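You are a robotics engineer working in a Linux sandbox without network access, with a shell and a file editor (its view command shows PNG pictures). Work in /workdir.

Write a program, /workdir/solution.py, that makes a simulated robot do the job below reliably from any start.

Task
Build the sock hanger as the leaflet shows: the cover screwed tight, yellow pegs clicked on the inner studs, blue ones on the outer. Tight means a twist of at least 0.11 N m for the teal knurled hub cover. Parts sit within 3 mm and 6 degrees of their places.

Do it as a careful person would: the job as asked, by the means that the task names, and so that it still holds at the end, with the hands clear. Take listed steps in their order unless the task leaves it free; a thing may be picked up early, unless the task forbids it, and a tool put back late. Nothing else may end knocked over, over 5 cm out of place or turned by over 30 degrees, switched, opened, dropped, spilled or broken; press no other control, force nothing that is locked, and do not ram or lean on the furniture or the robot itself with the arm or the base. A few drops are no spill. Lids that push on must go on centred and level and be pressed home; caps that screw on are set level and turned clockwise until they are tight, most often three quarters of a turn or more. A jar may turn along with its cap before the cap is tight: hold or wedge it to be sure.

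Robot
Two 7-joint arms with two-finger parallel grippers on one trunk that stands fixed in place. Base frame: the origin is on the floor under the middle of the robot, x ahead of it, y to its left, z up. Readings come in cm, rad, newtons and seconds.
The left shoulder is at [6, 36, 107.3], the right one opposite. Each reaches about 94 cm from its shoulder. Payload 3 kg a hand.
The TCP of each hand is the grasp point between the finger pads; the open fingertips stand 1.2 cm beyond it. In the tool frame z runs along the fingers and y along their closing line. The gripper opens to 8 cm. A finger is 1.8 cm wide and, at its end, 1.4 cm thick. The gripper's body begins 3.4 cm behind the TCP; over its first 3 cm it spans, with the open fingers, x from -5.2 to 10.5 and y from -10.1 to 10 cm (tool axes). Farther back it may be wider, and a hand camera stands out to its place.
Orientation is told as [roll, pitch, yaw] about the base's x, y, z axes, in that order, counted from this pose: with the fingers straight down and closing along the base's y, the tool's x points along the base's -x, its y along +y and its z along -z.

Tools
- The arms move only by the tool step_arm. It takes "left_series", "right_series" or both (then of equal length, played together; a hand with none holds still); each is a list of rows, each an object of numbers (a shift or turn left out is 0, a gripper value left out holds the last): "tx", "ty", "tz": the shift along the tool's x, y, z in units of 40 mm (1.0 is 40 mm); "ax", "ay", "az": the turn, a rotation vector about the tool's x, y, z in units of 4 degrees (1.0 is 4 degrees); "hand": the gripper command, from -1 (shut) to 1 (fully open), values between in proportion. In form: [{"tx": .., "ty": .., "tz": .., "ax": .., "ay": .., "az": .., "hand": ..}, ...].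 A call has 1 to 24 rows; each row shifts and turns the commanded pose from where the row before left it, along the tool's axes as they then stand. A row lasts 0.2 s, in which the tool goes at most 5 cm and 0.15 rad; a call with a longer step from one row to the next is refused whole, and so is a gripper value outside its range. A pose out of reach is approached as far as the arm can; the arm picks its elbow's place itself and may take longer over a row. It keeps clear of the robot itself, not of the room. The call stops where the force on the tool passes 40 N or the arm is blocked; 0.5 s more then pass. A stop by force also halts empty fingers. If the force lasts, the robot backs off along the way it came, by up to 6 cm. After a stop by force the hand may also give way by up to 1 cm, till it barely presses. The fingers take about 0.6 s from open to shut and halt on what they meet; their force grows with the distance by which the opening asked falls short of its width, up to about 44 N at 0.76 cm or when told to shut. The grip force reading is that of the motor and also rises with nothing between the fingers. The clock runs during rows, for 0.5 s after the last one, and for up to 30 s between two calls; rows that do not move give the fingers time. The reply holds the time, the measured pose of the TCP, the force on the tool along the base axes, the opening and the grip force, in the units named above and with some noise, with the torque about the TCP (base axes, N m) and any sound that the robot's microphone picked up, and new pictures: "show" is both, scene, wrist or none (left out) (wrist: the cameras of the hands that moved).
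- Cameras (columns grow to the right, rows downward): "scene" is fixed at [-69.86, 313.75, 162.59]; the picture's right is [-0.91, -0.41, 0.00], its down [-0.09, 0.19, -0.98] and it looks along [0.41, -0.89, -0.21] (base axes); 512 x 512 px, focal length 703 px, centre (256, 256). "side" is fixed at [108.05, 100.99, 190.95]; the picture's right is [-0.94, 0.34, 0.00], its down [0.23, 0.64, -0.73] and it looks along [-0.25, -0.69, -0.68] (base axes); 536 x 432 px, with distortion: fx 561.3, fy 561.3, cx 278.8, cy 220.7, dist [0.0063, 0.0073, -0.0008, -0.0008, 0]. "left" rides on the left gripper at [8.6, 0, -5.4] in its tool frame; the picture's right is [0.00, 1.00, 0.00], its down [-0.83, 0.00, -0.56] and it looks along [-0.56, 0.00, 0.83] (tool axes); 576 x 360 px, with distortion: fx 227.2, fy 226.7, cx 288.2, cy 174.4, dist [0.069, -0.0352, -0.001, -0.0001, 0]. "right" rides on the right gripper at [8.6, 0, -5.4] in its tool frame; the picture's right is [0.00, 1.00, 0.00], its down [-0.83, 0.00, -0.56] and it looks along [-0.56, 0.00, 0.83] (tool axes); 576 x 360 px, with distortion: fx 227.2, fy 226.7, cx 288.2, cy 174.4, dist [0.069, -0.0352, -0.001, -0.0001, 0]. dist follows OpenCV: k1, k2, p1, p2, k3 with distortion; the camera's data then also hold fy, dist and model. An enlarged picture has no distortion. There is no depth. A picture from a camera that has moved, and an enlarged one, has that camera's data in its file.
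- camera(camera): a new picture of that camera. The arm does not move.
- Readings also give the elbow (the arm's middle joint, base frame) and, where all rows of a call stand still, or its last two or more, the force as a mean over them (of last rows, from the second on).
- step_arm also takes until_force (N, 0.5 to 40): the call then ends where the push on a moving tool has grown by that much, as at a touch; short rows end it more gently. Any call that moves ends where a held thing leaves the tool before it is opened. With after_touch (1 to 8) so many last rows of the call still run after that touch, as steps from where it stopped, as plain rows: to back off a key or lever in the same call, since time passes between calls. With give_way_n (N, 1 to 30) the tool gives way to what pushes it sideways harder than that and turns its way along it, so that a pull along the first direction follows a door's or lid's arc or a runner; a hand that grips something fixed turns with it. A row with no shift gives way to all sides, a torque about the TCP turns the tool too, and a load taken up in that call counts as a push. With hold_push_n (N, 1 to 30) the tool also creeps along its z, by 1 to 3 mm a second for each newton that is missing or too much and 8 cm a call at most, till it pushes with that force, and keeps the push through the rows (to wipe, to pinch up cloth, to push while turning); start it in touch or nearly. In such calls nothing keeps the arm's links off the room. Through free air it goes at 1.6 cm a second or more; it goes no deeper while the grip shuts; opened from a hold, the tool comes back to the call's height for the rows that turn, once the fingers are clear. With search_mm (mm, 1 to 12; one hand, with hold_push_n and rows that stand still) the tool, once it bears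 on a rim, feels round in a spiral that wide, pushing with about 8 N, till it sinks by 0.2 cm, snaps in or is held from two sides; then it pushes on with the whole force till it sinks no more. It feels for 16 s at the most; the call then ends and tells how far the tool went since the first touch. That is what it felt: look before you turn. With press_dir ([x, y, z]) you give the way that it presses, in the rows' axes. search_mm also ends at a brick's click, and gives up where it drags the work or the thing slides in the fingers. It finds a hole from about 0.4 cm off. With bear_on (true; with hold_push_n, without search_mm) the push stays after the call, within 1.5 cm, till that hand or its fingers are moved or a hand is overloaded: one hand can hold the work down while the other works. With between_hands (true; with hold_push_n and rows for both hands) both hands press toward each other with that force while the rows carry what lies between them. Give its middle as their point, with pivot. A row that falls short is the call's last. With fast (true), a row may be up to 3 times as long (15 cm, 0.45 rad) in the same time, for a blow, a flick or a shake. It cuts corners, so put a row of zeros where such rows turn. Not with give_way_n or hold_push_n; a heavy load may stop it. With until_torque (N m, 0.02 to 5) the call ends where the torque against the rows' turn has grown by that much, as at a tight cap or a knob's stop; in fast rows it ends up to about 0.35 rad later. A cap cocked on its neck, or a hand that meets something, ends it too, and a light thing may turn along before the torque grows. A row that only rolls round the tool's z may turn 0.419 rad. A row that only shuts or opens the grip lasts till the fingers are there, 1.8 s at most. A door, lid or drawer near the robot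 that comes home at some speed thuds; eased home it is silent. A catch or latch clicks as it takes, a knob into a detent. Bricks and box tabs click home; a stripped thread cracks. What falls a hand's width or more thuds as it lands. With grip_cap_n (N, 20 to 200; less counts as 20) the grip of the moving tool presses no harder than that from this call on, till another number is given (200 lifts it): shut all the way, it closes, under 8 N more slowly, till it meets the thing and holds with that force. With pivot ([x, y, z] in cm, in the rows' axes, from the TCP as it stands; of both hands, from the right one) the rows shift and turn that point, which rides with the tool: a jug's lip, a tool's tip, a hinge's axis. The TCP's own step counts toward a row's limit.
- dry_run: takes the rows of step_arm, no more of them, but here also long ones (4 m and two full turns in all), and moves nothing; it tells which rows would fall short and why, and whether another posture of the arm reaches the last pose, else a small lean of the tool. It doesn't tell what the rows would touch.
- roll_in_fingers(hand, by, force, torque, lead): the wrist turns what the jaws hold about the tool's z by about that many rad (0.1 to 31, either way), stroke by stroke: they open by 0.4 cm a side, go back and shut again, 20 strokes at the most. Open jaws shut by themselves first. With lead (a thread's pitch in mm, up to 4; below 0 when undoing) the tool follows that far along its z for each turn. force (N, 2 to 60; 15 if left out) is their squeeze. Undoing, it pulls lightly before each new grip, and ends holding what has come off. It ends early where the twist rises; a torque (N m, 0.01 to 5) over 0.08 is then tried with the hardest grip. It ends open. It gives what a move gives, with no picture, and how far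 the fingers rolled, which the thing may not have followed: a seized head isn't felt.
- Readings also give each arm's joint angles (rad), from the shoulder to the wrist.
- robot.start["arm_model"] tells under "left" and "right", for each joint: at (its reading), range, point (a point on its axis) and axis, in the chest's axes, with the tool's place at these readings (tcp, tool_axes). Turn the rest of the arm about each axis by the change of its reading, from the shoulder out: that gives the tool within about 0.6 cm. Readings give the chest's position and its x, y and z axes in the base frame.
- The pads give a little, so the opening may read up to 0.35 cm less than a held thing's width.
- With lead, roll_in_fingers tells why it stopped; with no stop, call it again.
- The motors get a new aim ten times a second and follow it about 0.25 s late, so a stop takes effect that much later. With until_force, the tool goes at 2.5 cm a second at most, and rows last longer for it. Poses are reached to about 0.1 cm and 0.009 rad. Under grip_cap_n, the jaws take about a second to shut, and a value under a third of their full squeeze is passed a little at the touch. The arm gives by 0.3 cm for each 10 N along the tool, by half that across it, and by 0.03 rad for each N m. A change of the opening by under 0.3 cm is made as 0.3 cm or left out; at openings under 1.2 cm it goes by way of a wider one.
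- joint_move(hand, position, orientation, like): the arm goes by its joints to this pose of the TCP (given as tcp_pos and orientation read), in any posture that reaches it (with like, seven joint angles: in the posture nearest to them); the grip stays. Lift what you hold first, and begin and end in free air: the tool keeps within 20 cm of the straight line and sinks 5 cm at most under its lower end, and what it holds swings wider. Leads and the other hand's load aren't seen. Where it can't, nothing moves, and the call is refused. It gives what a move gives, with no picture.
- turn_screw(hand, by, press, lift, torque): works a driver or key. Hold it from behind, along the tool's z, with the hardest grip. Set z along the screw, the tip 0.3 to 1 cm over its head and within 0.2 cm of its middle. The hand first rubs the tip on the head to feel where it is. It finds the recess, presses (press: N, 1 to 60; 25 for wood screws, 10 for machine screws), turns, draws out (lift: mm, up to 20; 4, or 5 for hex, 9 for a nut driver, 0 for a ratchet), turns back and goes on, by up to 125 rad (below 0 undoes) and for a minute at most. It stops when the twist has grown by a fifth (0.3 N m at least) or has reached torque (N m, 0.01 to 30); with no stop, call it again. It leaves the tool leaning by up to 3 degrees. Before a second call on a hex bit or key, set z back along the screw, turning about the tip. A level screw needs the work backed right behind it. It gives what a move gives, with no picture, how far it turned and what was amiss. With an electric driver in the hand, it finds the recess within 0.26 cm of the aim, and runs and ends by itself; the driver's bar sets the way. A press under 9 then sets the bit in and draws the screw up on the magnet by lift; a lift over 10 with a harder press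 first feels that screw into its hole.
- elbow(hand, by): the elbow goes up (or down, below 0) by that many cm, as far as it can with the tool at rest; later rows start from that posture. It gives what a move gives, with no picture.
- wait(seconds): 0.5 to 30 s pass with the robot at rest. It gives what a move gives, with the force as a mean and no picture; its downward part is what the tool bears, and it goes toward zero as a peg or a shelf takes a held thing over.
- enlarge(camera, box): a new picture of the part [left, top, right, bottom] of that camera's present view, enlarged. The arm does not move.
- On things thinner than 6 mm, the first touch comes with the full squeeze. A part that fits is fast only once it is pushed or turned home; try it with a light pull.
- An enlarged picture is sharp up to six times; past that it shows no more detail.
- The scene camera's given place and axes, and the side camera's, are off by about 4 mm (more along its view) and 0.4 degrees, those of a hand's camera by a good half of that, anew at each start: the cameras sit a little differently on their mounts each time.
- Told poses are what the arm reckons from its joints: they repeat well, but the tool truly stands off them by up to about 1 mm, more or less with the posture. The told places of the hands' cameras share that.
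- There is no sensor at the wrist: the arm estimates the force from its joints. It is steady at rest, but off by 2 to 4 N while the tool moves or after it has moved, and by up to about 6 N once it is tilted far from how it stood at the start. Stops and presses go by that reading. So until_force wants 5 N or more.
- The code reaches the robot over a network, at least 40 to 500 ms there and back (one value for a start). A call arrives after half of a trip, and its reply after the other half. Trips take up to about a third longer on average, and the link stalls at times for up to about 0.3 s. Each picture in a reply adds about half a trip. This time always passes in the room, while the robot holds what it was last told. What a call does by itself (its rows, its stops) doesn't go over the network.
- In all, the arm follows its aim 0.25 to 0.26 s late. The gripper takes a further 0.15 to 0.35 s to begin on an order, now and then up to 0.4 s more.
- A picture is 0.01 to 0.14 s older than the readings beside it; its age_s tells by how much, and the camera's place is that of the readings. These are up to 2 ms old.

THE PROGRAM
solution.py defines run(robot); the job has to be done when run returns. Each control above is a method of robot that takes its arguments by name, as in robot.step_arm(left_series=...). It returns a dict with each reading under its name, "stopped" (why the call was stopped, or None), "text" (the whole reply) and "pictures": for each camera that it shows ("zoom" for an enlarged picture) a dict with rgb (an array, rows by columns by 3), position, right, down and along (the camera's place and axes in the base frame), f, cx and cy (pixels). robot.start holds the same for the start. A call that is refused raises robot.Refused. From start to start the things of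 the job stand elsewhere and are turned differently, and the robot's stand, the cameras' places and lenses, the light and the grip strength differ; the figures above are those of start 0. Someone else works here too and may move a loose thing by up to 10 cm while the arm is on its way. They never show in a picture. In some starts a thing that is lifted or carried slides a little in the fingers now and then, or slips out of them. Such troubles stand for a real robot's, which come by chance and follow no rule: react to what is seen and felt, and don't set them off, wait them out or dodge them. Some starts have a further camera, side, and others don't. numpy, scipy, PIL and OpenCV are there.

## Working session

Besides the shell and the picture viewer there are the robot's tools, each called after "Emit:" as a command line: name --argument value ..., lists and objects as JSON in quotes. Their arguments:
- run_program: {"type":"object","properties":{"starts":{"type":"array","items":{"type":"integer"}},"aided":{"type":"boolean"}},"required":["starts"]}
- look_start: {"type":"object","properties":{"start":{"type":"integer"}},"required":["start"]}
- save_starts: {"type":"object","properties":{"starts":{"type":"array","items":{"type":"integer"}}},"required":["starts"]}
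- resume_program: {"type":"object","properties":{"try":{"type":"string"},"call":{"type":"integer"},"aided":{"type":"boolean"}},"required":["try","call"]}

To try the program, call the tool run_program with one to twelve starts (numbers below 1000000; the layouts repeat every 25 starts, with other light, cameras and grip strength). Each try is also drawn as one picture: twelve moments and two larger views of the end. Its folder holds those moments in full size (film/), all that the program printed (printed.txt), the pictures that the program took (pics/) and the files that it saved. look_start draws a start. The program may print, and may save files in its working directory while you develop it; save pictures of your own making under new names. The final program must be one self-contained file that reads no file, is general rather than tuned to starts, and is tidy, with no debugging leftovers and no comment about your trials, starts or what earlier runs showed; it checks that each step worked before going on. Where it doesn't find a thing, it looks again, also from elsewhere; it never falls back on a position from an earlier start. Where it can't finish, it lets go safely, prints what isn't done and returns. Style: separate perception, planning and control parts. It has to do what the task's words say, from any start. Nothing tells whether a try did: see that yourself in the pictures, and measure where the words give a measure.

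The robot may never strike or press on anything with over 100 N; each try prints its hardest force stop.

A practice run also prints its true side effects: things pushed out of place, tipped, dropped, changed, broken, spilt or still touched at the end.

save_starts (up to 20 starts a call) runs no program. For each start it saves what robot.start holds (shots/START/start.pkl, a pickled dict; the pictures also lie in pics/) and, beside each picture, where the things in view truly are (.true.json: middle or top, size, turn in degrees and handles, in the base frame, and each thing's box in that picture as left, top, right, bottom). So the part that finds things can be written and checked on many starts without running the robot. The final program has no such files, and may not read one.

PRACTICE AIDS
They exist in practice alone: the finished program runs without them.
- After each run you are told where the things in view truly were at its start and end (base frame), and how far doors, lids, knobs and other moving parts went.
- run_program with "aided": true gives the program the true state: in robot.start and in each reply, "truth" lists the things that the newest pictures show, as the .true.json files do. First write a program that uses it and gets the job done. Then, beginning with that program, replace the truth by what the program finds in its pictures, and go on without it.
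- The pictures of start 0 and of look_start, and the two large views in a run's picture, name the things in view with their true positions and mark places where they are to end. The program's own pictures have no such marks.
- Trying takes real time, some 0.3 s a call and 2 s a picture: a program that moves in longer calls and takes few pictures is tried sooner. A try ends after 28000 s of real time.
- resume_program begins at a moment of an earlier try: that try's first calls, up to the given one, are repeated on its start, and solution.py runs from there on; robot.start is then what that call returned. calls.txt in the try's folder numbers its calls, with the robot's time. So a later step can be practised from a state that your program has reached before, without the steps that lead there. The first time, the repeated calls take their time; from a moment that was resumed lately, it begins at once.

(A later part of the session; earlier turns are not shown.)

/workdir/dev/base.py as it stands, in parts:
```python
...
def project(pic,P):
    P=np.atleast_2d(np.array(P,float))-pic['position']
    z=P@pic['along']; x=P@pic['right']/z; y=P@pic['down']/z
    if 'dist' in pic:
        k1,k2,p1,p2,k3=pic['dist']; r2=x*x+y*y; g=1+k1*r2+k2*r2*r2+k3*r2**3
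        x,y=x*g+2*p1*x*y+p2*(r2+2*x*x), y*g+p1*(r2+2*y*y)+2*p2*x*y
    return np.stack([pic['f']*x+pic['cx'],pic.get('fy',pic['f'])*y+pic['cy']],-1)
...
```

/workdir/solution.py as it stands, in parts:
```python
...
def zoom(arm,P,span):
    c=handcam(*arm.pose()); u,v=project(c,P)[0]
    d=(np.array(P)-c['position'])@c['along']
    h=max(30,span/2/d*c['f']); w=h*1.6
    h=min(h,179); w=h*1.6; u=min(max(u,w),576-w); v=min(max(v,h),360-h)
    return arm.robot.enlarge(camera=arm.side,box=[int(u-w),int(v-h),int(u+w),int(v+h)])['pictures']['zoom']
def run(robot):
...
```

```bash
cd /workdir; mkdir -p src; cat > src/10_geometry.py <<'EOF'
# ============================================================================
# Geometry
# ============================================================================

UP = np.array([0.0, 0.0, 1.0])


def rotation(vector):
    return cv2.Rodrigues(np.asarray(vector, float))[0]


def rotvec(matrix):
    return Rotation.from_matrix(matrix).as_rotvec()


def frame(position=(0, 0, 0), axes=None):
    """A 4 x 4 pose."""
    pose = np.eye(4)
    pose[:3, 3] = position
    if axes is not None:
        pose[:3, :3] = axes
    return pose


def flat_frame(x, y, z, yaw):
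    return frame((x, y, z), rotation((0, 0, yaw)))


def twist_frame(twist):
    return frame(twist[:3], rotation(twist[3:]))


def inverse(pose):
    return frame(-pose[:3, :3].T @ pose[:3, 3], pose[:3, :3].T)


def apply(pose, points):
    return np.asarray(points, float) @ pose[:3, :3].T + pose[:3, 3]


def shifted(pose, x=0.0, y=0.0, z=0.0):
    """The pose moved along the base axes."""
    return frame((x, y, z)) @ pose


def yaw_of(pose):
    return math.atan2(pose[1, 0], pose[0, 0])


def wrap(angle, period=2 * math.pi):
    return (angle + period / 2) % period - period / 2


def heading(angle):
    return np.array([math.cos(angle), math.sin(angle)])


def gap(a, b):
    """Distance (cm) and angle (rad) between two poses."""
    change = inverse(a) @ b
    return np.linalg.norm(change[:3, 3]), np.linalg.norm(rotvec(change[:3, :3]))


EOF
cat > src/20_shapes_core.py <<'EOF'
class Shape:
    """A rigid part as a union of convex pieces, with the edges that a camera can trace.

    `solids` are traced and hide what lies behind them, `marks` (flat outlines such as the
    mouth of a hole) are only traced, `screens` only hide.
    """

    def __init__(self, solids=(), marks=(), screens=()):
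        self.hulls, corners, ends, normals, owners = [], [], [], [], []
        count = 0
        for points in solids:
            hull = ConvexHull(points)
            for face, beside in enumerate(hull.neighbors):
                for k, other in enumerate(beside):
                    pair = hull.equations[[face, other], :3]
                    if other > face and pair[0] @ pair[1] < 0.9999:
                        ends.append(np.delete(hull.simplices[face], k) + count)
                        normals.append(pair)
                        owners.append(len(self.hulls))
            self.hulls.append(np.unique(hull.equations.round(6), axis=0))
            corners.append(points)
            count += len(points)
        for points in marks:
            for k in range(len(points)):
                ends.append(np.array([k, (k + 1) % len(points)]) + count)
                normals.append([UP, UP])
                owners.append(-1)
            corners.append(points)
            count += len(points)
        for points in screens:
            self.hulls.append(np.unique(ConvexHull(points).equations.round(6), axis=0))
            corners.append(points)
        self.corners = np.vstack(corners)
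        self.ends, self.normals, self.owners = np.array(ends), np.array(normals), np.array(owners)
        if ends:
            self.sharp = ((self.normals[:, 0] * self.normals[:, 1]).sum(1) < 0.8) | (self.owners < 0)

    def hides(self, points, eye, margin=-0.004):
        """Which points (own frame) are hidden from the eye by this shape."""
        hidden = np.zeros(len(points), bool)
        for planes in self.hulls:
            start = points @ planes[:, :3].T + planes[:, 3] - margin
            slope = (planes[:, :3] @ eye + planes[:, 3] - margin) - start
            with np.errstate(divide="ignore", invalid="ignore"):
                cross = -start / slope
            enter = np.where(slope < 0, cross, 0.0).max(1)
            leave = np.where(slope >= 0, cross, 1.0).min(1)
            hidden |= np.maximum(enter, 0.0) < np.minimum(leave, 1.0)
        return hidden

    def trace(self, view, pose, blockers=(), spacing=5.0, everywhere=False):
        """Points on the visible edges: (edge index, fraction along it, own-frame point, tangent)."""
        eye = apply(inverse(pose), view.position)
        a, b = self.corners[self.ends[:, 0]], self.corners[self.ends[:, 1]]
        facing = (self.normals * (eye - a)[:, None]).sum(2) > 0
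        edges = np.flatnonzero((facing[:, 0] != facing[:, 1]) | (self.sharp & facing.all(1)))
        length = np.linalg.norm(view.project(apply(pose, a[edges])) - view.project(apply(pose, b[edges])), axis=1)
        total = np.cumsum(np.minimum(length, 2000.0))
        at = np.arange(spacing / 2, total[-1], spacing)
        which = np.searchsorted(total, at)
        part = ((total[which] - at) / np.minimum(length[which], 2000.0))[:, None]
        edges = edges[which]
        points = a[edges] + part * (b[edges] - a[edges])
        world = apply(pose, points)
        keep = view.covers(world) | everywhere
        edges, part, points, world = edges[keep], part[keep], points[keep], world[keep]
        keep = ~self.hides(points, eye)
        for k, planes in enumerate(self.hulls):
            buried = (points @ planes[:, :3].T + planes[:, 3]).max(1) < 0.005
            keep &= ~buried | (self.owners[edges] == k) | (self.owners[edges] < 0)
        for shape, place in list(blockers) + view.blockers:
            back = inverse(place)
            keep &= ~shape.hides(apply(back, world), apply(back, view.position), margin=0.06)
        tangents = b[edges] - a[edges]
        tangents /= np.linalg.norm(tangents, axis=1, keepdims=True)
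        return edges[keep], part[keep], points[keep], tangents[keep]


def box(x0, x1, y0, y1, z0, z1):
    return np.array([(x, y, z) for x in (x0, x1) for y in (y0, y1) for z in (z0, z1)], float)


def ring(radius, z, centre=(0, 0), sides=20):
    a = np.arange(sides) * 2 * math.pi / sides
    radius *= 2 / (1 + math.cos(math.pi / sides))
    return np.stack([centre[0] + radius * np.cos(a), centre[1] + radius * np.sin(a), np.full(sides, z)], 1)


def lathe(profile, centre=(0, 0), sides=20):
    """A convex body of revolution from (radius, height) pairs."""
    return np.vstack([ring(r, z, centre, sides) for r, z in profile])


def slab(outline, half):
    """An (x, z) outline drawn out to both sides in y."""
    return np.array([(x, y, z) for x, z in outline for y in (-half, half)], float)


EOF
cat > src/30_view.py <<'EOF'
class View:
    """One picture with its camera; `mount` corrects the told place and axes of the camera."""

    def __init__(self, picture, mount=np.zeros(6), blockers=()):
        self.rgb = np.ascontiguousarray(picture["rgb"])
        self.told = frame(picture["position"], np.array([picture[k] for k in ("right", "down", "along")]).T)
        self.focal = np.array([picture["f"], picture.get("fy", picture["f"])], float)
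        self.centre = np.array([picture["cx"], picture["cy"]], float) - 0.5
        self.dist = np.array(picture["dist"], float) if "dist" in picture else None
        self.size = np.array(self.rgb.shape[1::-1])
        self.blockers = list(blockers)
        self.smooth = cv2.GaussianBlur(self.rgb.astype(np.float32), (0, 0), 0.8)
        self.remount(mount)

    def remount(self, mount):
        self.pose = self.told @ twist_frame(mount)
        self.position = self.pose[:3, 3]

    def local(self, points):
        return (points - self.position) @ self.pose[:3, :3]

    def project(self, points):
        local = self.local(np.asarray(points, float))
        depth = np.maximum(local[..., 2], 0.5)
        x, y = local[..., 0] / depth, local[..., 1] / depth
        if self.dist is not None:
            k1, k2, p1, p2, k3 = self.dist
            r2 = np.minimum(x * x + y * y, 2.4)
            gain = 1 + r2 * (k1 + r2 * (k2 + r2 * k3))
            x, y = (x * gain + 2 * p1 * x * y + p2 * (r2 + 2 * x * x),
                    y * gain + p1 * (r2 + 2 * y * y) + 2 * p2 * x * y)
        return np.stack([x, y], -1) * self.focal + self.centre

    def covers(self, points, border=4):
        pixels = self.project(points)
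        return (self.local(points)[..., 2] > 1) & ((pixels > border) & (pixels < self.size - 1 - border)).all(-1)

    def scale(self, point):
        """Pixels per cm at that point."""
        return self.focal[0] / max(self.local(np.asarray(point, float))[2], 1.0)

    def sample(self, pixels, image=None):
        """Colours at an (n, m, 2) array of pixels."""
        pixels = pixels.astype(np.float32)
        return cv2.remap(self.smooth if image is None else image, pixels[..., 0], pixels[..., 1],
                         cv2.INTER_LINEAR, borderMode=cv2.BORDER_REPLICATE)


def edge_normals(view, pose, points, tangents):
    """Pixels of own-frame points, and the unit vectors across and along their edges."""
    pixels = view.project(apply(pose, points))
    along = view.project(apply(pose, points + 0.01 * tangents)) - pixels
    along /= np.linalg.norm(along, axis=1, keepdims=True) + 1e-9
    return pixels, along[:, ::-1] * (1, -1), along


def find_edges(view, pixels, across, along, reach):
    """For each pixel the offset to the best image edge within reach, and that edge's strength."""
    span = int(math.ceil(reach * 1.5)) + 2
    steps = np.arange(-span, span + 1)
    line = pixels[:, None] + steps[None, :, None] * across[:, None]
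    profile = sum(view.sample(line + k * along[:, None]) for k in (-2.5, -1.25, 0, 1.25, 2.5)) / 5
    profile = np.sqrt(profile + 8.0) * 22
    strength = np.linalg.norm(profile[:, 2:] - profile[:, :-2], axis=2) / 2
    left, middle, right = strength[:, :-2], strength[:, 1:-1], strength[:, 2:]
    steps = steps[2:-2]
    merit = np.where((middle >= left) & (middle >= right), middle, 0) * np.exp(-(steps / reach) ** 2)
    best = merit.argmax(1)
    rows = np.arange(len(best))
    left, middle, right = left[rows, best], middle[rows, best], right[rows, best]
    fine = np.clip(0.5 * (left - right) / np.minimum(left - 2 * middle + right, -1e-6), -0.5, 0.5)
    return steps[best] + fine, np.where(merit[rows, best] > 0, middle, 0.0)


EOF
cat > dev/lib.py <<'EOF'
import math, json, glob, sys, pickle
import cv2
import numpy as np
from scipy.spatial import ConvexHull
from scipy.spatial.transform import Rotation
np.set_printoptions(precision=3,suppress=True,linewidth=160)
for f in ('10_geometry','20_shapes_core','30_view'):
    exec(open('/workdir/src/%s.py'%f).read())
def loadpic(path):
    d=json.load(open(path.replace('.png','.json')))
    d={k:(np.array(v) if isinstance(v,list) else v) for k,v in d.items()}
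    d['rgb']=cv2.imread(path)[...,::-1].copy()
    return d
def overlay(view,items,sc=2,blockers=()):
    im=cv2.resize(view.rgb[...,::-1],None,fx=sc,fy=sc,interpolation=cv2.INTER_CUBIC)
    for sh,pose in items:
        e,t,p,tg=sh.trace(view,pose,blockers,spacing=4)
        for u in view.project(apply(pose,p)):
            cv2.circle(im,tuple(((u+0.5)*sc*8-4).round().astype(int)),6,(0,0,255),-1,cv2.LINE_AA,3)
    return im
def tile(ims,cols,name):
    H=max(i.shape[0] for i in ims); W=max(i.shape[1] for i in ims)
    M=np.zeros(((len(ims)+cols-1)//cols*H,cols*W,3),np.uint8)
    for k,i in enumerate(ims): M[(k//cols)*H:(k//cols)*H+i.shape[0],(k%cols)*W:(k%cols)*W+i.shape[1]]=i
    cv2.imwrite(name,M)
def shape_fit(groups,params,sig,reaches=(8,6,5,4,3,3,2,2,2)):
    """groups: list of (views, mountfn(params), builder(params)->kwargs, posefn(params)); fits all params with sig>0"""
    keys=[k for k in params if sig.get(k,0)>0]; p0=dict(params)
    for reach in reaches:
        Js=[];rs=[];ws=[]
        for views,mf,build,pf in groups:
            kw=build(params); sh=Shape(**kw); pose=pf(params)
            alts=[]
            for k in keys:
                q=dict(params); q[k]+=1e-4; kq=build(q)
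                alts.append((np.vstack(list(kq.get('solids',[]))+list(kq.get('marks',[]))),pf(q),mf(q)))
            for v in views:
                v.remount(mf(params))
                e,t,p,tg=sh.trace(v,pose,spacing=3)
                if len(p)==0: continue
                px,n,al=edge_normals(v,pose,p,tg); off,st=find_edges(v,px,n,al,reach)
                J=[]
                for C,po,m in alts:
                    v.remount(m); pp=C[sh.ends[e,0]]*(1-t)+C[sh.ends[e,1]]*t
                    J.append(((v.project(apply(po,pp))-px)*n).sum(1)/1e-4)
                v.remount(mf(params))
                Js.append(np.array(J).T); rs.append(off); ws.append(np.clip((st-2)/10,0,1))
        J=np.vstack(Js); r=np.concatenate(rs); w0=np.concatenate(ws)
        S=np.array([sig[k] for k in keys]); cur=np.array([params[k]-p0[k] for k in keys]); d=np.zeros(len(keys))
        for it in range(5):
            w=w0/(1+((r-J@d)/(0.4*reach))**2)**2/10
            d=np.linalg.solve(J.T@(J*w[:,None])+np.diag(1/S**2),J.T@(w*r)-cur/S**2)
        for k,x in zip(keys,d): params[k]+=x
    print('med abs',np.median(np.abs(r[w0>0.5])),len(r))
    return params
EOF
cat > /tmp/t.py <<'EOF'
import sys; sys.path.insert(0,'/workdir/dev')
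from lib import *
def hub(p):
    s=[lathe([(p['R'],0),(p['R'],p['floor'])],sides=32), lathe([(p['boss_r'],0.1),(p['boss_r'],p['boss_h'])],sides=24),
       lathe([(p['post_r'],0.5),(p['post_r'],p['post_h']-p['post_c']),(p['post_r']-p['post_c'],p['post_h'])])]
    for k in range(6):
        T=flat_frame(0,0,0,k*math.pi/3)
        s.append(apply(T,lathe([(p['pin_r'],0.1),(p['pin_r'],p['pin_h']-p['pin_c']),(p['pin_r']-p['pin_c'],p['pin_h'])],(p['pin_at'],0),16)))
        T=flat_frame(0,0,0,k*math.pi/3+math.pi/6); ap=2*p['ch']; L=p['wl']
        o=[(ap,0),(ap+L*0.866,L*.5),(p['wr'],0),(ap+L*0.866,-L*.5)]
        s.append(apply(T,[(x,y,z) for x,y in o for z in (0.1,p['wh'])]))
    return dict(solids=s)
def arm(p):
    s=[box(-p['a0'],p['a1'],-p['aw'],p['aw'],p['az0'],p['ah']), box(p['a1'],p['a2'],-p['bw'],p['bw'],0,p['bh'])]
    for x in (p['s1'],p['s2']):
        s.append(lathe([(p['sr'],1),(p['sr'],p['sh']-p['sc']),(p['sr']-p['sc'],p['sh'])],(x,0),16))
    return dict(solids=s,marks=[ring(p['hr'],p['ah'])])
P=dict(R=5,floor=0.4,boss_r=1.1,boss_h=1.4,post_r=0.38,post_h=2.8,post_c=0.12,pin_r=0.33,pin_h=1.22,pin_c=0.08,pin_at=3.1,ch=0.9,wl=3.35,wr=4.9,wh=0.95,
 a0=0.9,a1=2.1,aw=0.7,az0=0.4,ah=1.4,a2=12.7,bw=0.7,bh=1.4,s1=5.7,s2=11.5,sr=0.27,sh=2.3,sc=0.08,hr=0.4)
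sig={k:0.1 for k in P}
P.update(hx=72.91,hy=2.07,hz=74,ha=0.841,ax=62.25,ay=28.18,az=74.02,aa=np.radians(-90.8),m0=-.064,m1=.062,m2=-.292,m3=-.002,m4=.003,m5=.001)
sig.update(hx=1,hy=1,hz=.2,ha=.1,ax=1,ay=1,az=0.2,aa=.1,m0=.2,m1=.2,m2=.2,m3=.004,m4=.004,m5=.004)
mf=lambda p: np.array([p['m%d'%i] for i in range(6)])
D4='/workdir/runs/004_start0/pics/'; D3='/workdir/runs/003_start0/pics/'
hv=[View(loadpic(D4+k+'_zoom.png')) for k in ('012','013','017','020','023')]+[View(loadpic(D3+k+'_zoom.png')) for k in ('007','009')]
av=[View(loadpic(D4+k+'_zoom.png')) for k in ('028','029','030','032','033','034')]+[View(loadpic(D3+'014_zoom.png'))]
hp=lambda p: flat_frame(p['hx'],p['hy'],p['hz'],p['ha']); ap=lambda p: flat_frame(p['ax'],p['ay'],p['az'],p['aa'])
P=shape_fit([(hv,mf,hub,hp),(av,mf,arm,ap)],P,sig)
print({k:round(float(v),3) for k,v in P.items()})
tile([overlay(v,[(Shape(**hub(P)),hp(P))],1.3) for v in hv[:4]]+[overlay(v,[(Shape(**arm(P)),ap(P))],1.3) for v in av[:2]+av[4:6]],2,'/workdir/m0.png')
EOF
time python3 /tmp/t.py
```

```text
med abs 0.5178465396165848 13497
{'R': 4.956, 'floor': 0.365, 'boss_r': 1.183, 'boss_h': 1.297, 'post_r': 0.394, 'post_h': 2.827, 'post_c': 0.094, 'pin_r': 0.364, 'pin_h': 1.229, 'pin_c': -0.001, 'pin_at': 3.088, 'ch': 0.82, 'wl': 3.394, 'wr': 4.913, 'wh': 0.939, 'a0': 0.898, 'a1': 2.086, 'aw': 0.704, 'az0': 0.373, 'ah': 1.377, 'a2': 12.601, 'bw': 0.707, 'bh': 1.316, 's1': 5.664, 's2': 11.422, 'sr': 0.313, 'sh': 2.201, 'sc': 0.017, 'hr': 0.406, 'hx': 72.909, 'hy': 2.08, 'hz': 74.013, 'ha': 0.841, 'ax': 62.253, 'ay': 28.142, 'az': 74.077, 'aa': -1.594, 'm0': -0.114, 'm1': 0.048, 'm2': -0.238, 'm3': 0.001, 'm4': 0.0, 'm5': 0.002}
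real	0m2.515s
user	0m3.526s
sys	0m0.116s
```

View /workdir/m0.png

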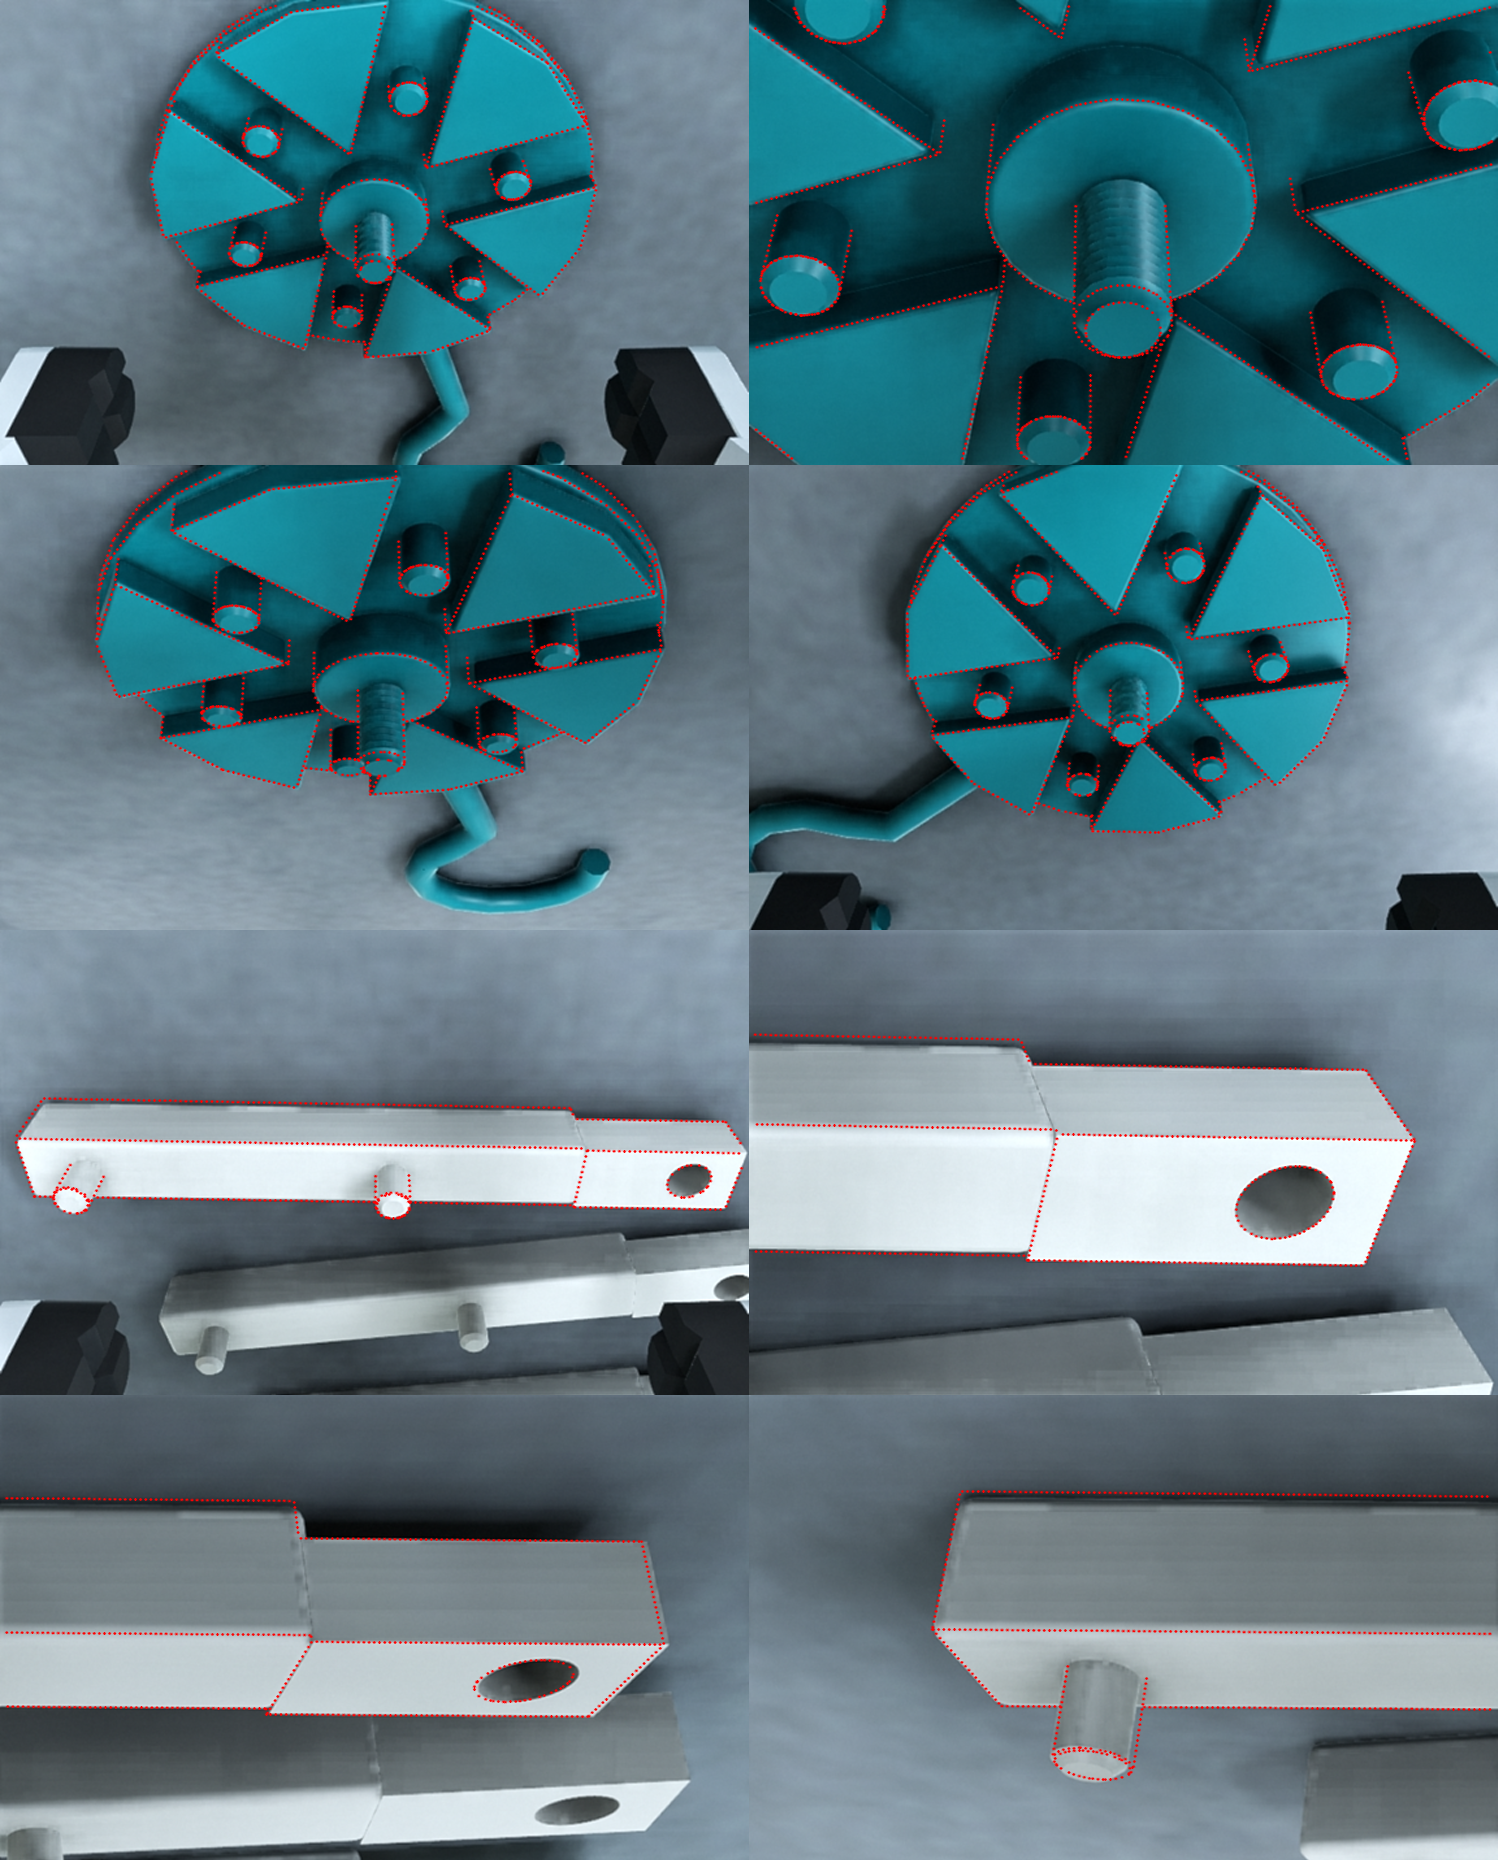

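```bash
cd /workdir; cat > /tmp/t.py <<'EOF'
import sys; sys.path.insert(0,'/workdir/dev')
from lib import *
def hub(p):
    s=[lathe([(p['R'],0),(p['R'],p['floor'])],sides=32), lathe([(p['boss_r'],0.1),(p['boss_r'],p['boss_h'])],sides=24),
       lathe([(p['post_r'],0.5),(p['post_r'],p['post_h']-p['post_c']),(p['post_r']-p['post_c'],p['post_h'])])]
    for k in range(6):
        T=flat_frame(0,0,0,k*math.pi/3)
        s.append(apply(T,lathe([(p['pin_r'],0.1),(p['pin_r'],p['pin_h']-p['pin_c']),(p['pin_r']-p['pin_c'],p['pin_h'])],(p['pin_at'],0),16)))
        T=flat_frame(0,0,0,k*math.pi/3+math.pi/6); ap=p['apex']
        o=[(ap,0),(p['wx'],p['wy']),(p['wr'],0),(p['wx'],-p['wy'])]
        s.append(apply(T,[(x,y,z) for x,y in o for z in (0.1,p['wh'])]))
    return dict(solids=s)
def arm(p):
    s=[box(-p['a0'],p['a1'],-p['aw'],p['aw'],p['az0'],1.4), box(p['a1'],p['a2'],-p['bw'],p['bw'],p['bz0'],p['bh'])]
    for x in (p['s1'],p['s2']):
        s.append(lathe([(p['sr'],1),(p['sr'],p['sh']-p['sc']),(p['sr']-p['sc'],p['sh'])],(x,0),16))
    return dict(solids=s,marks=[ring(p['hr'],1.4)])
P=dict(R=4.96,floor=0.38,boss_r=1.2,boss_h=1.3,post_r=0.39,post_h=2.82,post_c=0.12,pin_r=0.36,pin_h=1.3,pin_c=0.08,pin_at=3.1,apex=1.66,wx=4.58,wy=1.69,wr=4.9,wh=0.96,
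 a0=0.9,a1=2.1,aw=0.7,az0=0.4,a2=12.66,bw=0.67,bz0=0.05,bh=1.37,s1=5.7,s2=11.5,sr=0.3,sh=2.3,sc=0.08,hr=0.4)
sig={k:0.1 for k in P}; sig['pin_c']=0; sig['sc']=0; sig['a2']=0
P.update(hx=72.91,hy=2.08,hz=74,ha=0.841,ax=62.25,ay=28.15,az=74.04,aa=-1.594,m0=-.11,m1=.05,m2=-.24,m3=.001,m4=.0,m5=.002)
sig.update(hx=1,hy=1,hz=.2,ha=.1,ax=1,ay=1,az=0.2,aa=.1,m0=.2,m1=.2,m2=.2,m3=.004,m4=.004,m5=.004)
mf=lambda p: np.array([p['m%d'%i] for i in range(6)])
D4='/workdir/runs/004_start0/pics/'; D3='/workdir/runs/003_start0/pics/'
V=lambda D,*ks:[View(loadpic(D+k+'_zoom.png')) for k in ks]
hg=[V(D4,'012','013'),V(D4,'017'),V(D4,'020'),V(D4,'023'),V(D3,'007'),V(D3,'009')]
ag=[V(D4,'028','029','030'),V(D4,'032','033','034'),V(D3,'014')]
G=[]
def off(n,base):
    for i in 'xyzabc': P[n+i]=0; sig[n+i]=0.03 if i in 'xyz' else 0.001
    return lambda p: shifted(base(p),p[n+'x'],p[n+'y'],p[n+'z'])@twist_frame([0,0,0,p[n+'a'],p[n+'b'],p[n+'c']])
hp=lambda p: flat_frame(p['hx'],p['hy'],p['hz'],p['ha']); ap=lambda p: flat_frame(p['ax'],p['ay'],p['az'],p['aa'])
for i,g in enumerate(hg): G.append((g,mf,hub,off('oh%d'%i,hp)))
for i,g in enumerate(ag): G.append((g,mf,arm,off('oa%d'%i,ap)))
P=shape_fit(G,P,sig,reaches=(5,5,4,4,3,3,2,2,2,2))
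print({k:round(float(v),3) for k,v in P.items() if not(k[0]=='o' and k[-1] in 'abc')})
# peg and cover
def peg(p):
    s=[lathe([(p['so_r'],0),(p['so_r'],p['so_h']),(p['st_r'],p['so_t'])],sides=24),lathe([(p['st_r'],p['so_t']-0.01),(p['st_r'],3.3)],sides=12)]
    for g in (1,-1):
        s.append(slab([(g*p['l_in'],p['l_z']),(g*p['l_out'],p['l_z']),(g*p['w_x'],p['w_z']),(g*p['w_in'],p['w_z'])],p['t']))
    s.append(slab([(g*x,z) for g in (1,-1) for x,z in ((p['w_x'],p['w_z']),(p['b_x'],p['b_z']),(p['t_x'],p['t_z']))],p['t']))
    return dict(solids=s)
def cover(p):
    return dict(solids=[lathe([(p['cR'],0),(p['cR'],p['ch'])],sides=40),lathe([(p['kr'],0.1),(p['kr'],p['kh']-0.1),(p['kr']-0.1,p['kh'])],sides=32)])
D5='/workdir/runs/005_start0/pics/'
P=dict(so_r=0.65,so_h=1.1,st_r=0.22,so_t=1.4,l_in=0.78,l_out=1.03,l_z=1.6,w_x=0.72,w_z=3.5,w_in=0.2,b_x=0.76,b_z=4.9,t_x=0.33,t_z=6.4,t=0.58,cR=4,ch=0.3,kr=1.45,kh=2.05)
sig={k:0.2 for k in P}
P.update(px=70.8,py=-27.6,pz=74.8,pa=np.radians(-62),cx=59.2,cy=-28.6,cz=74,m0=0,m1=0,m2=0,m3=0,m4=0,m5=0)
sig.update(px=.1,py=.1,pz=.03,pa=.02,cx=.1,cy=.1,cz=0.03,m0=.2,m1=.2,m2=.2,m3=.004,m4=.004,m5=.004)
pp=lambda p: flat_frame(p['px'],p['py'],p['pz'],p['pa']); cp=lambda p: flat_frame(p['cx'],p['cy'],p['cz'],0)
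pg=[V(D5,'010','011'),V(D5,'015'),V(D5,'018'),V(D3,'022'),V(D3,'025')]; cg=[V(D5,'004'),V(D3,'019')]
G=[(g,mf,peg,off('op%d'%i,pp)) for i,g in enumerate(pg)]+[(g,mf,cover,off('oc%d'%i,cp)) for i,g in enumerate(cg)]
s0={k:(v if k[0]=='m' and k[1].isdigit() or k in('px','py','cx','cy') else 0) for k,v in sig.items()}
P=shape_fit(G,P,s0,reaches=(25,20,15,10,8))
P=shape_fit(G,P,sig,reaches=(12,10,8,6,5,5,4,4,3,3,2,2,2,2))
print({k:round(float(v),3) for k,v in P.items() if not(k[0]=='o' and k[-1] in 'abc')})
tile([overlay(v,[(Shape(**b(P)),pf(P))],1.2) for g,m,b,pf in G for v in g],2,'/workdir/m0.png')
EOF
time python3 /tmp/t.py
```

```text
med abs 0.3059948831796646 13304
{'R': 4.973, 'floor': 0.31, 'boss_r': 1.188, 'boss_h': 1.234, 'post_r': 0.396, 'post_h': 2.767, 'post_c': 0.093, 'pin_r': 0.363, 'pin_h': 1.253, 'pin_c': 0.08, 'pin_at': 3.103, 'apex': 1.723, 'wx': 4.585, 'wy': 1.746, 'wr': 4.945, 'wh': 0.877, 'a0': 0.903, 'a1': 2.116, 'aw': 0.705, 'az0': 0.403, 'a2': 12.66, 'bw': 0.711, 'bz0': 0.148, 'bh': 1.294, 's1': 5.677, 's2': 11.46, 'sr': 0.305, 'sh': 2.272, 'sc': 0.08, 'hr': 0.407, 'hx': 72.893, 'hy': 2.076, 'hz': 73.983, 'ha': 0.843, 'ax': 62.185, 'ay': 28.15, 'az': 74.003, 'aa': -1.589, 'm0': -0.143, 'm1': -0.031, 'm2': -0.238, 'm3': 0.0, 'm4': 0.002, 'm5': 0.0, 'oh0x': 0.006, 'oh0y': 0.005, 'oh0z': 0.007, 'oh1x': 0.004, 'oh1y': 0.04, 'oh1z': 0.03, 'oh2x': 0.014, 'oh2y': -0.012, 'oh2z': -0.001, 'oh3x': 0.006, 'oh3y': -0.001, 'oh3z': -0.031, 'oh4x': -0.012, 'oh4y': -0.014, 'oh4z': -0.0, 'oh5x': -0.017, 'oh5y': -0.018, 'oh5z': -0.005, 'oa0x': 0.022, 'oa0y': -0.002, 'oa0z': -0.007, 'oa1x': -0.02, 'oa1y': -0.004, 'oa1z': 0.012, 'oa2x': -0.002, 'oa2y': 0.006, 'oa2z': -0.006}
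med abs 1.7354353070259094 3318
med abs 0.43586181104183197 3397
{'so_r': 0.678, 'so_h': 1.168, 'st_r': 0.235, 'so_t': 1.4, 'l_in': 0.747, 'l_out': 1.012, 'l_z': 1.372, 'w_x': 0.721, 'w_z': 3.578, 'w_in': 0.202, 'b_x': 0.78, 'b_z': 4.913, 't_x': 0.375, 't_z': 6.487, 't': 0.585, 'cR': 4.127, 'ch': 0.241, 'kr': 1.544, 'kh': 2.049, 'px': 70.764, 'py': -27.56, 'pz': 74.784, 'pa': -1.086, 'cx': 59.059, 'cy': -28.544, 'cz': 74.006, 'm0': -0.206, 'm1': 0.363, 'm2': 0.026, 'm3': 0.014, 'm4': 0.002, 'm5': -0.002, 'op0x': -0.011, 'op0y': -0.01, 'op0z': -0.028, 'op1x': -0.018, 'op1y': -0.017, 'op1z': 0.017, 'op2x': 0.03, 'op2y': 0.002, 'op2z': 0.004, 'op3x': -0.01, 'op3y': 0.003, 'op3z': -0.003, 'op4x': 0.011, 'op4y': 0.026, 'op4z': -0.006, 'oc0x': 0.001, 'oc0y': -0.01, 'oc0z': 0.013, 'oc1x': 0.006, 'oc1y': 0.009, 'oc1z': -0.007}
real	0m8.863s
user	0m11.678s
sys	0m0.132s
```

View /workdir/m0.png

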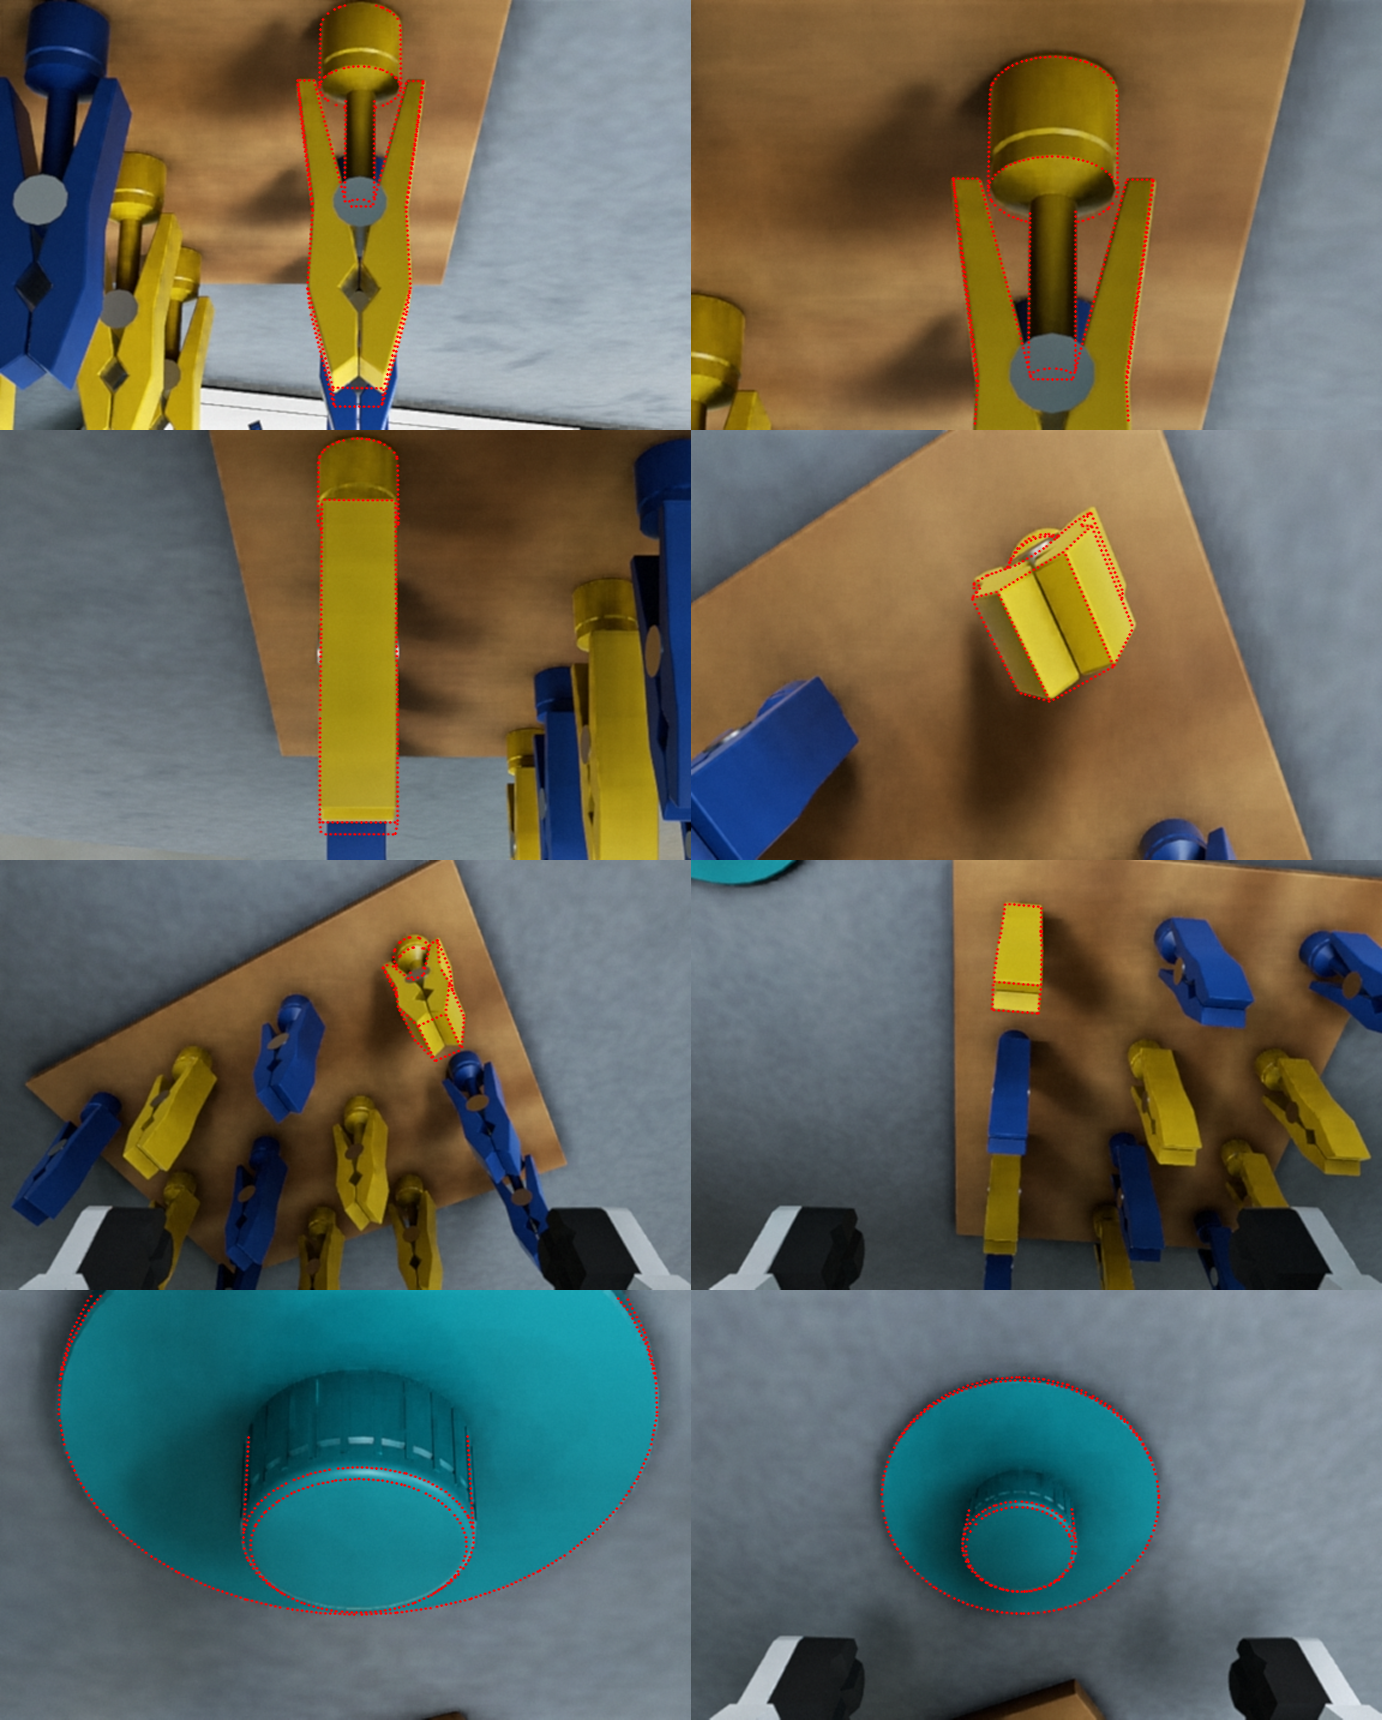

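```bash
cd /workdir
cat > /tmp/t.py <<'EOF'
import sys; sys.path.insert(0,'/workdir/dev')
from lib import *
ims=[]
xs=np.arange(112,46,-0.3); ys=np.arange(48,-50,-0.3)
G=np.stack(list(np.meshgrid(xs,ys,indexing='ij'))+[np.full((len(xs),len(ys)),74.4)],-1)
for i in range(25):
    s=pickle.load(open(f'/workdir/shots/{i}/start.pkl','rb'))
    v=View(s['pictures']['side']); im=v.sample(v.project(G),v.rgb)[...,::-1].copy()
    to=lambda x,y:(int((48-y)/0.3),int((112-x)/0.3))
    for sy in (36,-36): cv2.circle(im,to(6,sy),int(80/0.3),(0,0,255),1)
    cv2.circle(im,to(66,5),int(16/0.3),(0,255,0),1)
    for x in (52,95): cv2.line(im,to(x,48),to(x,-50),(255,0,0),1)
    cv2.putText(im,str(i),(3,16),0,0.6,(0,0,255),2); ims.append(im)
tile(ims,5,'/workdir/m0.png')
EOF
python3 /tmp/t.py
```

```text
(no output)
```

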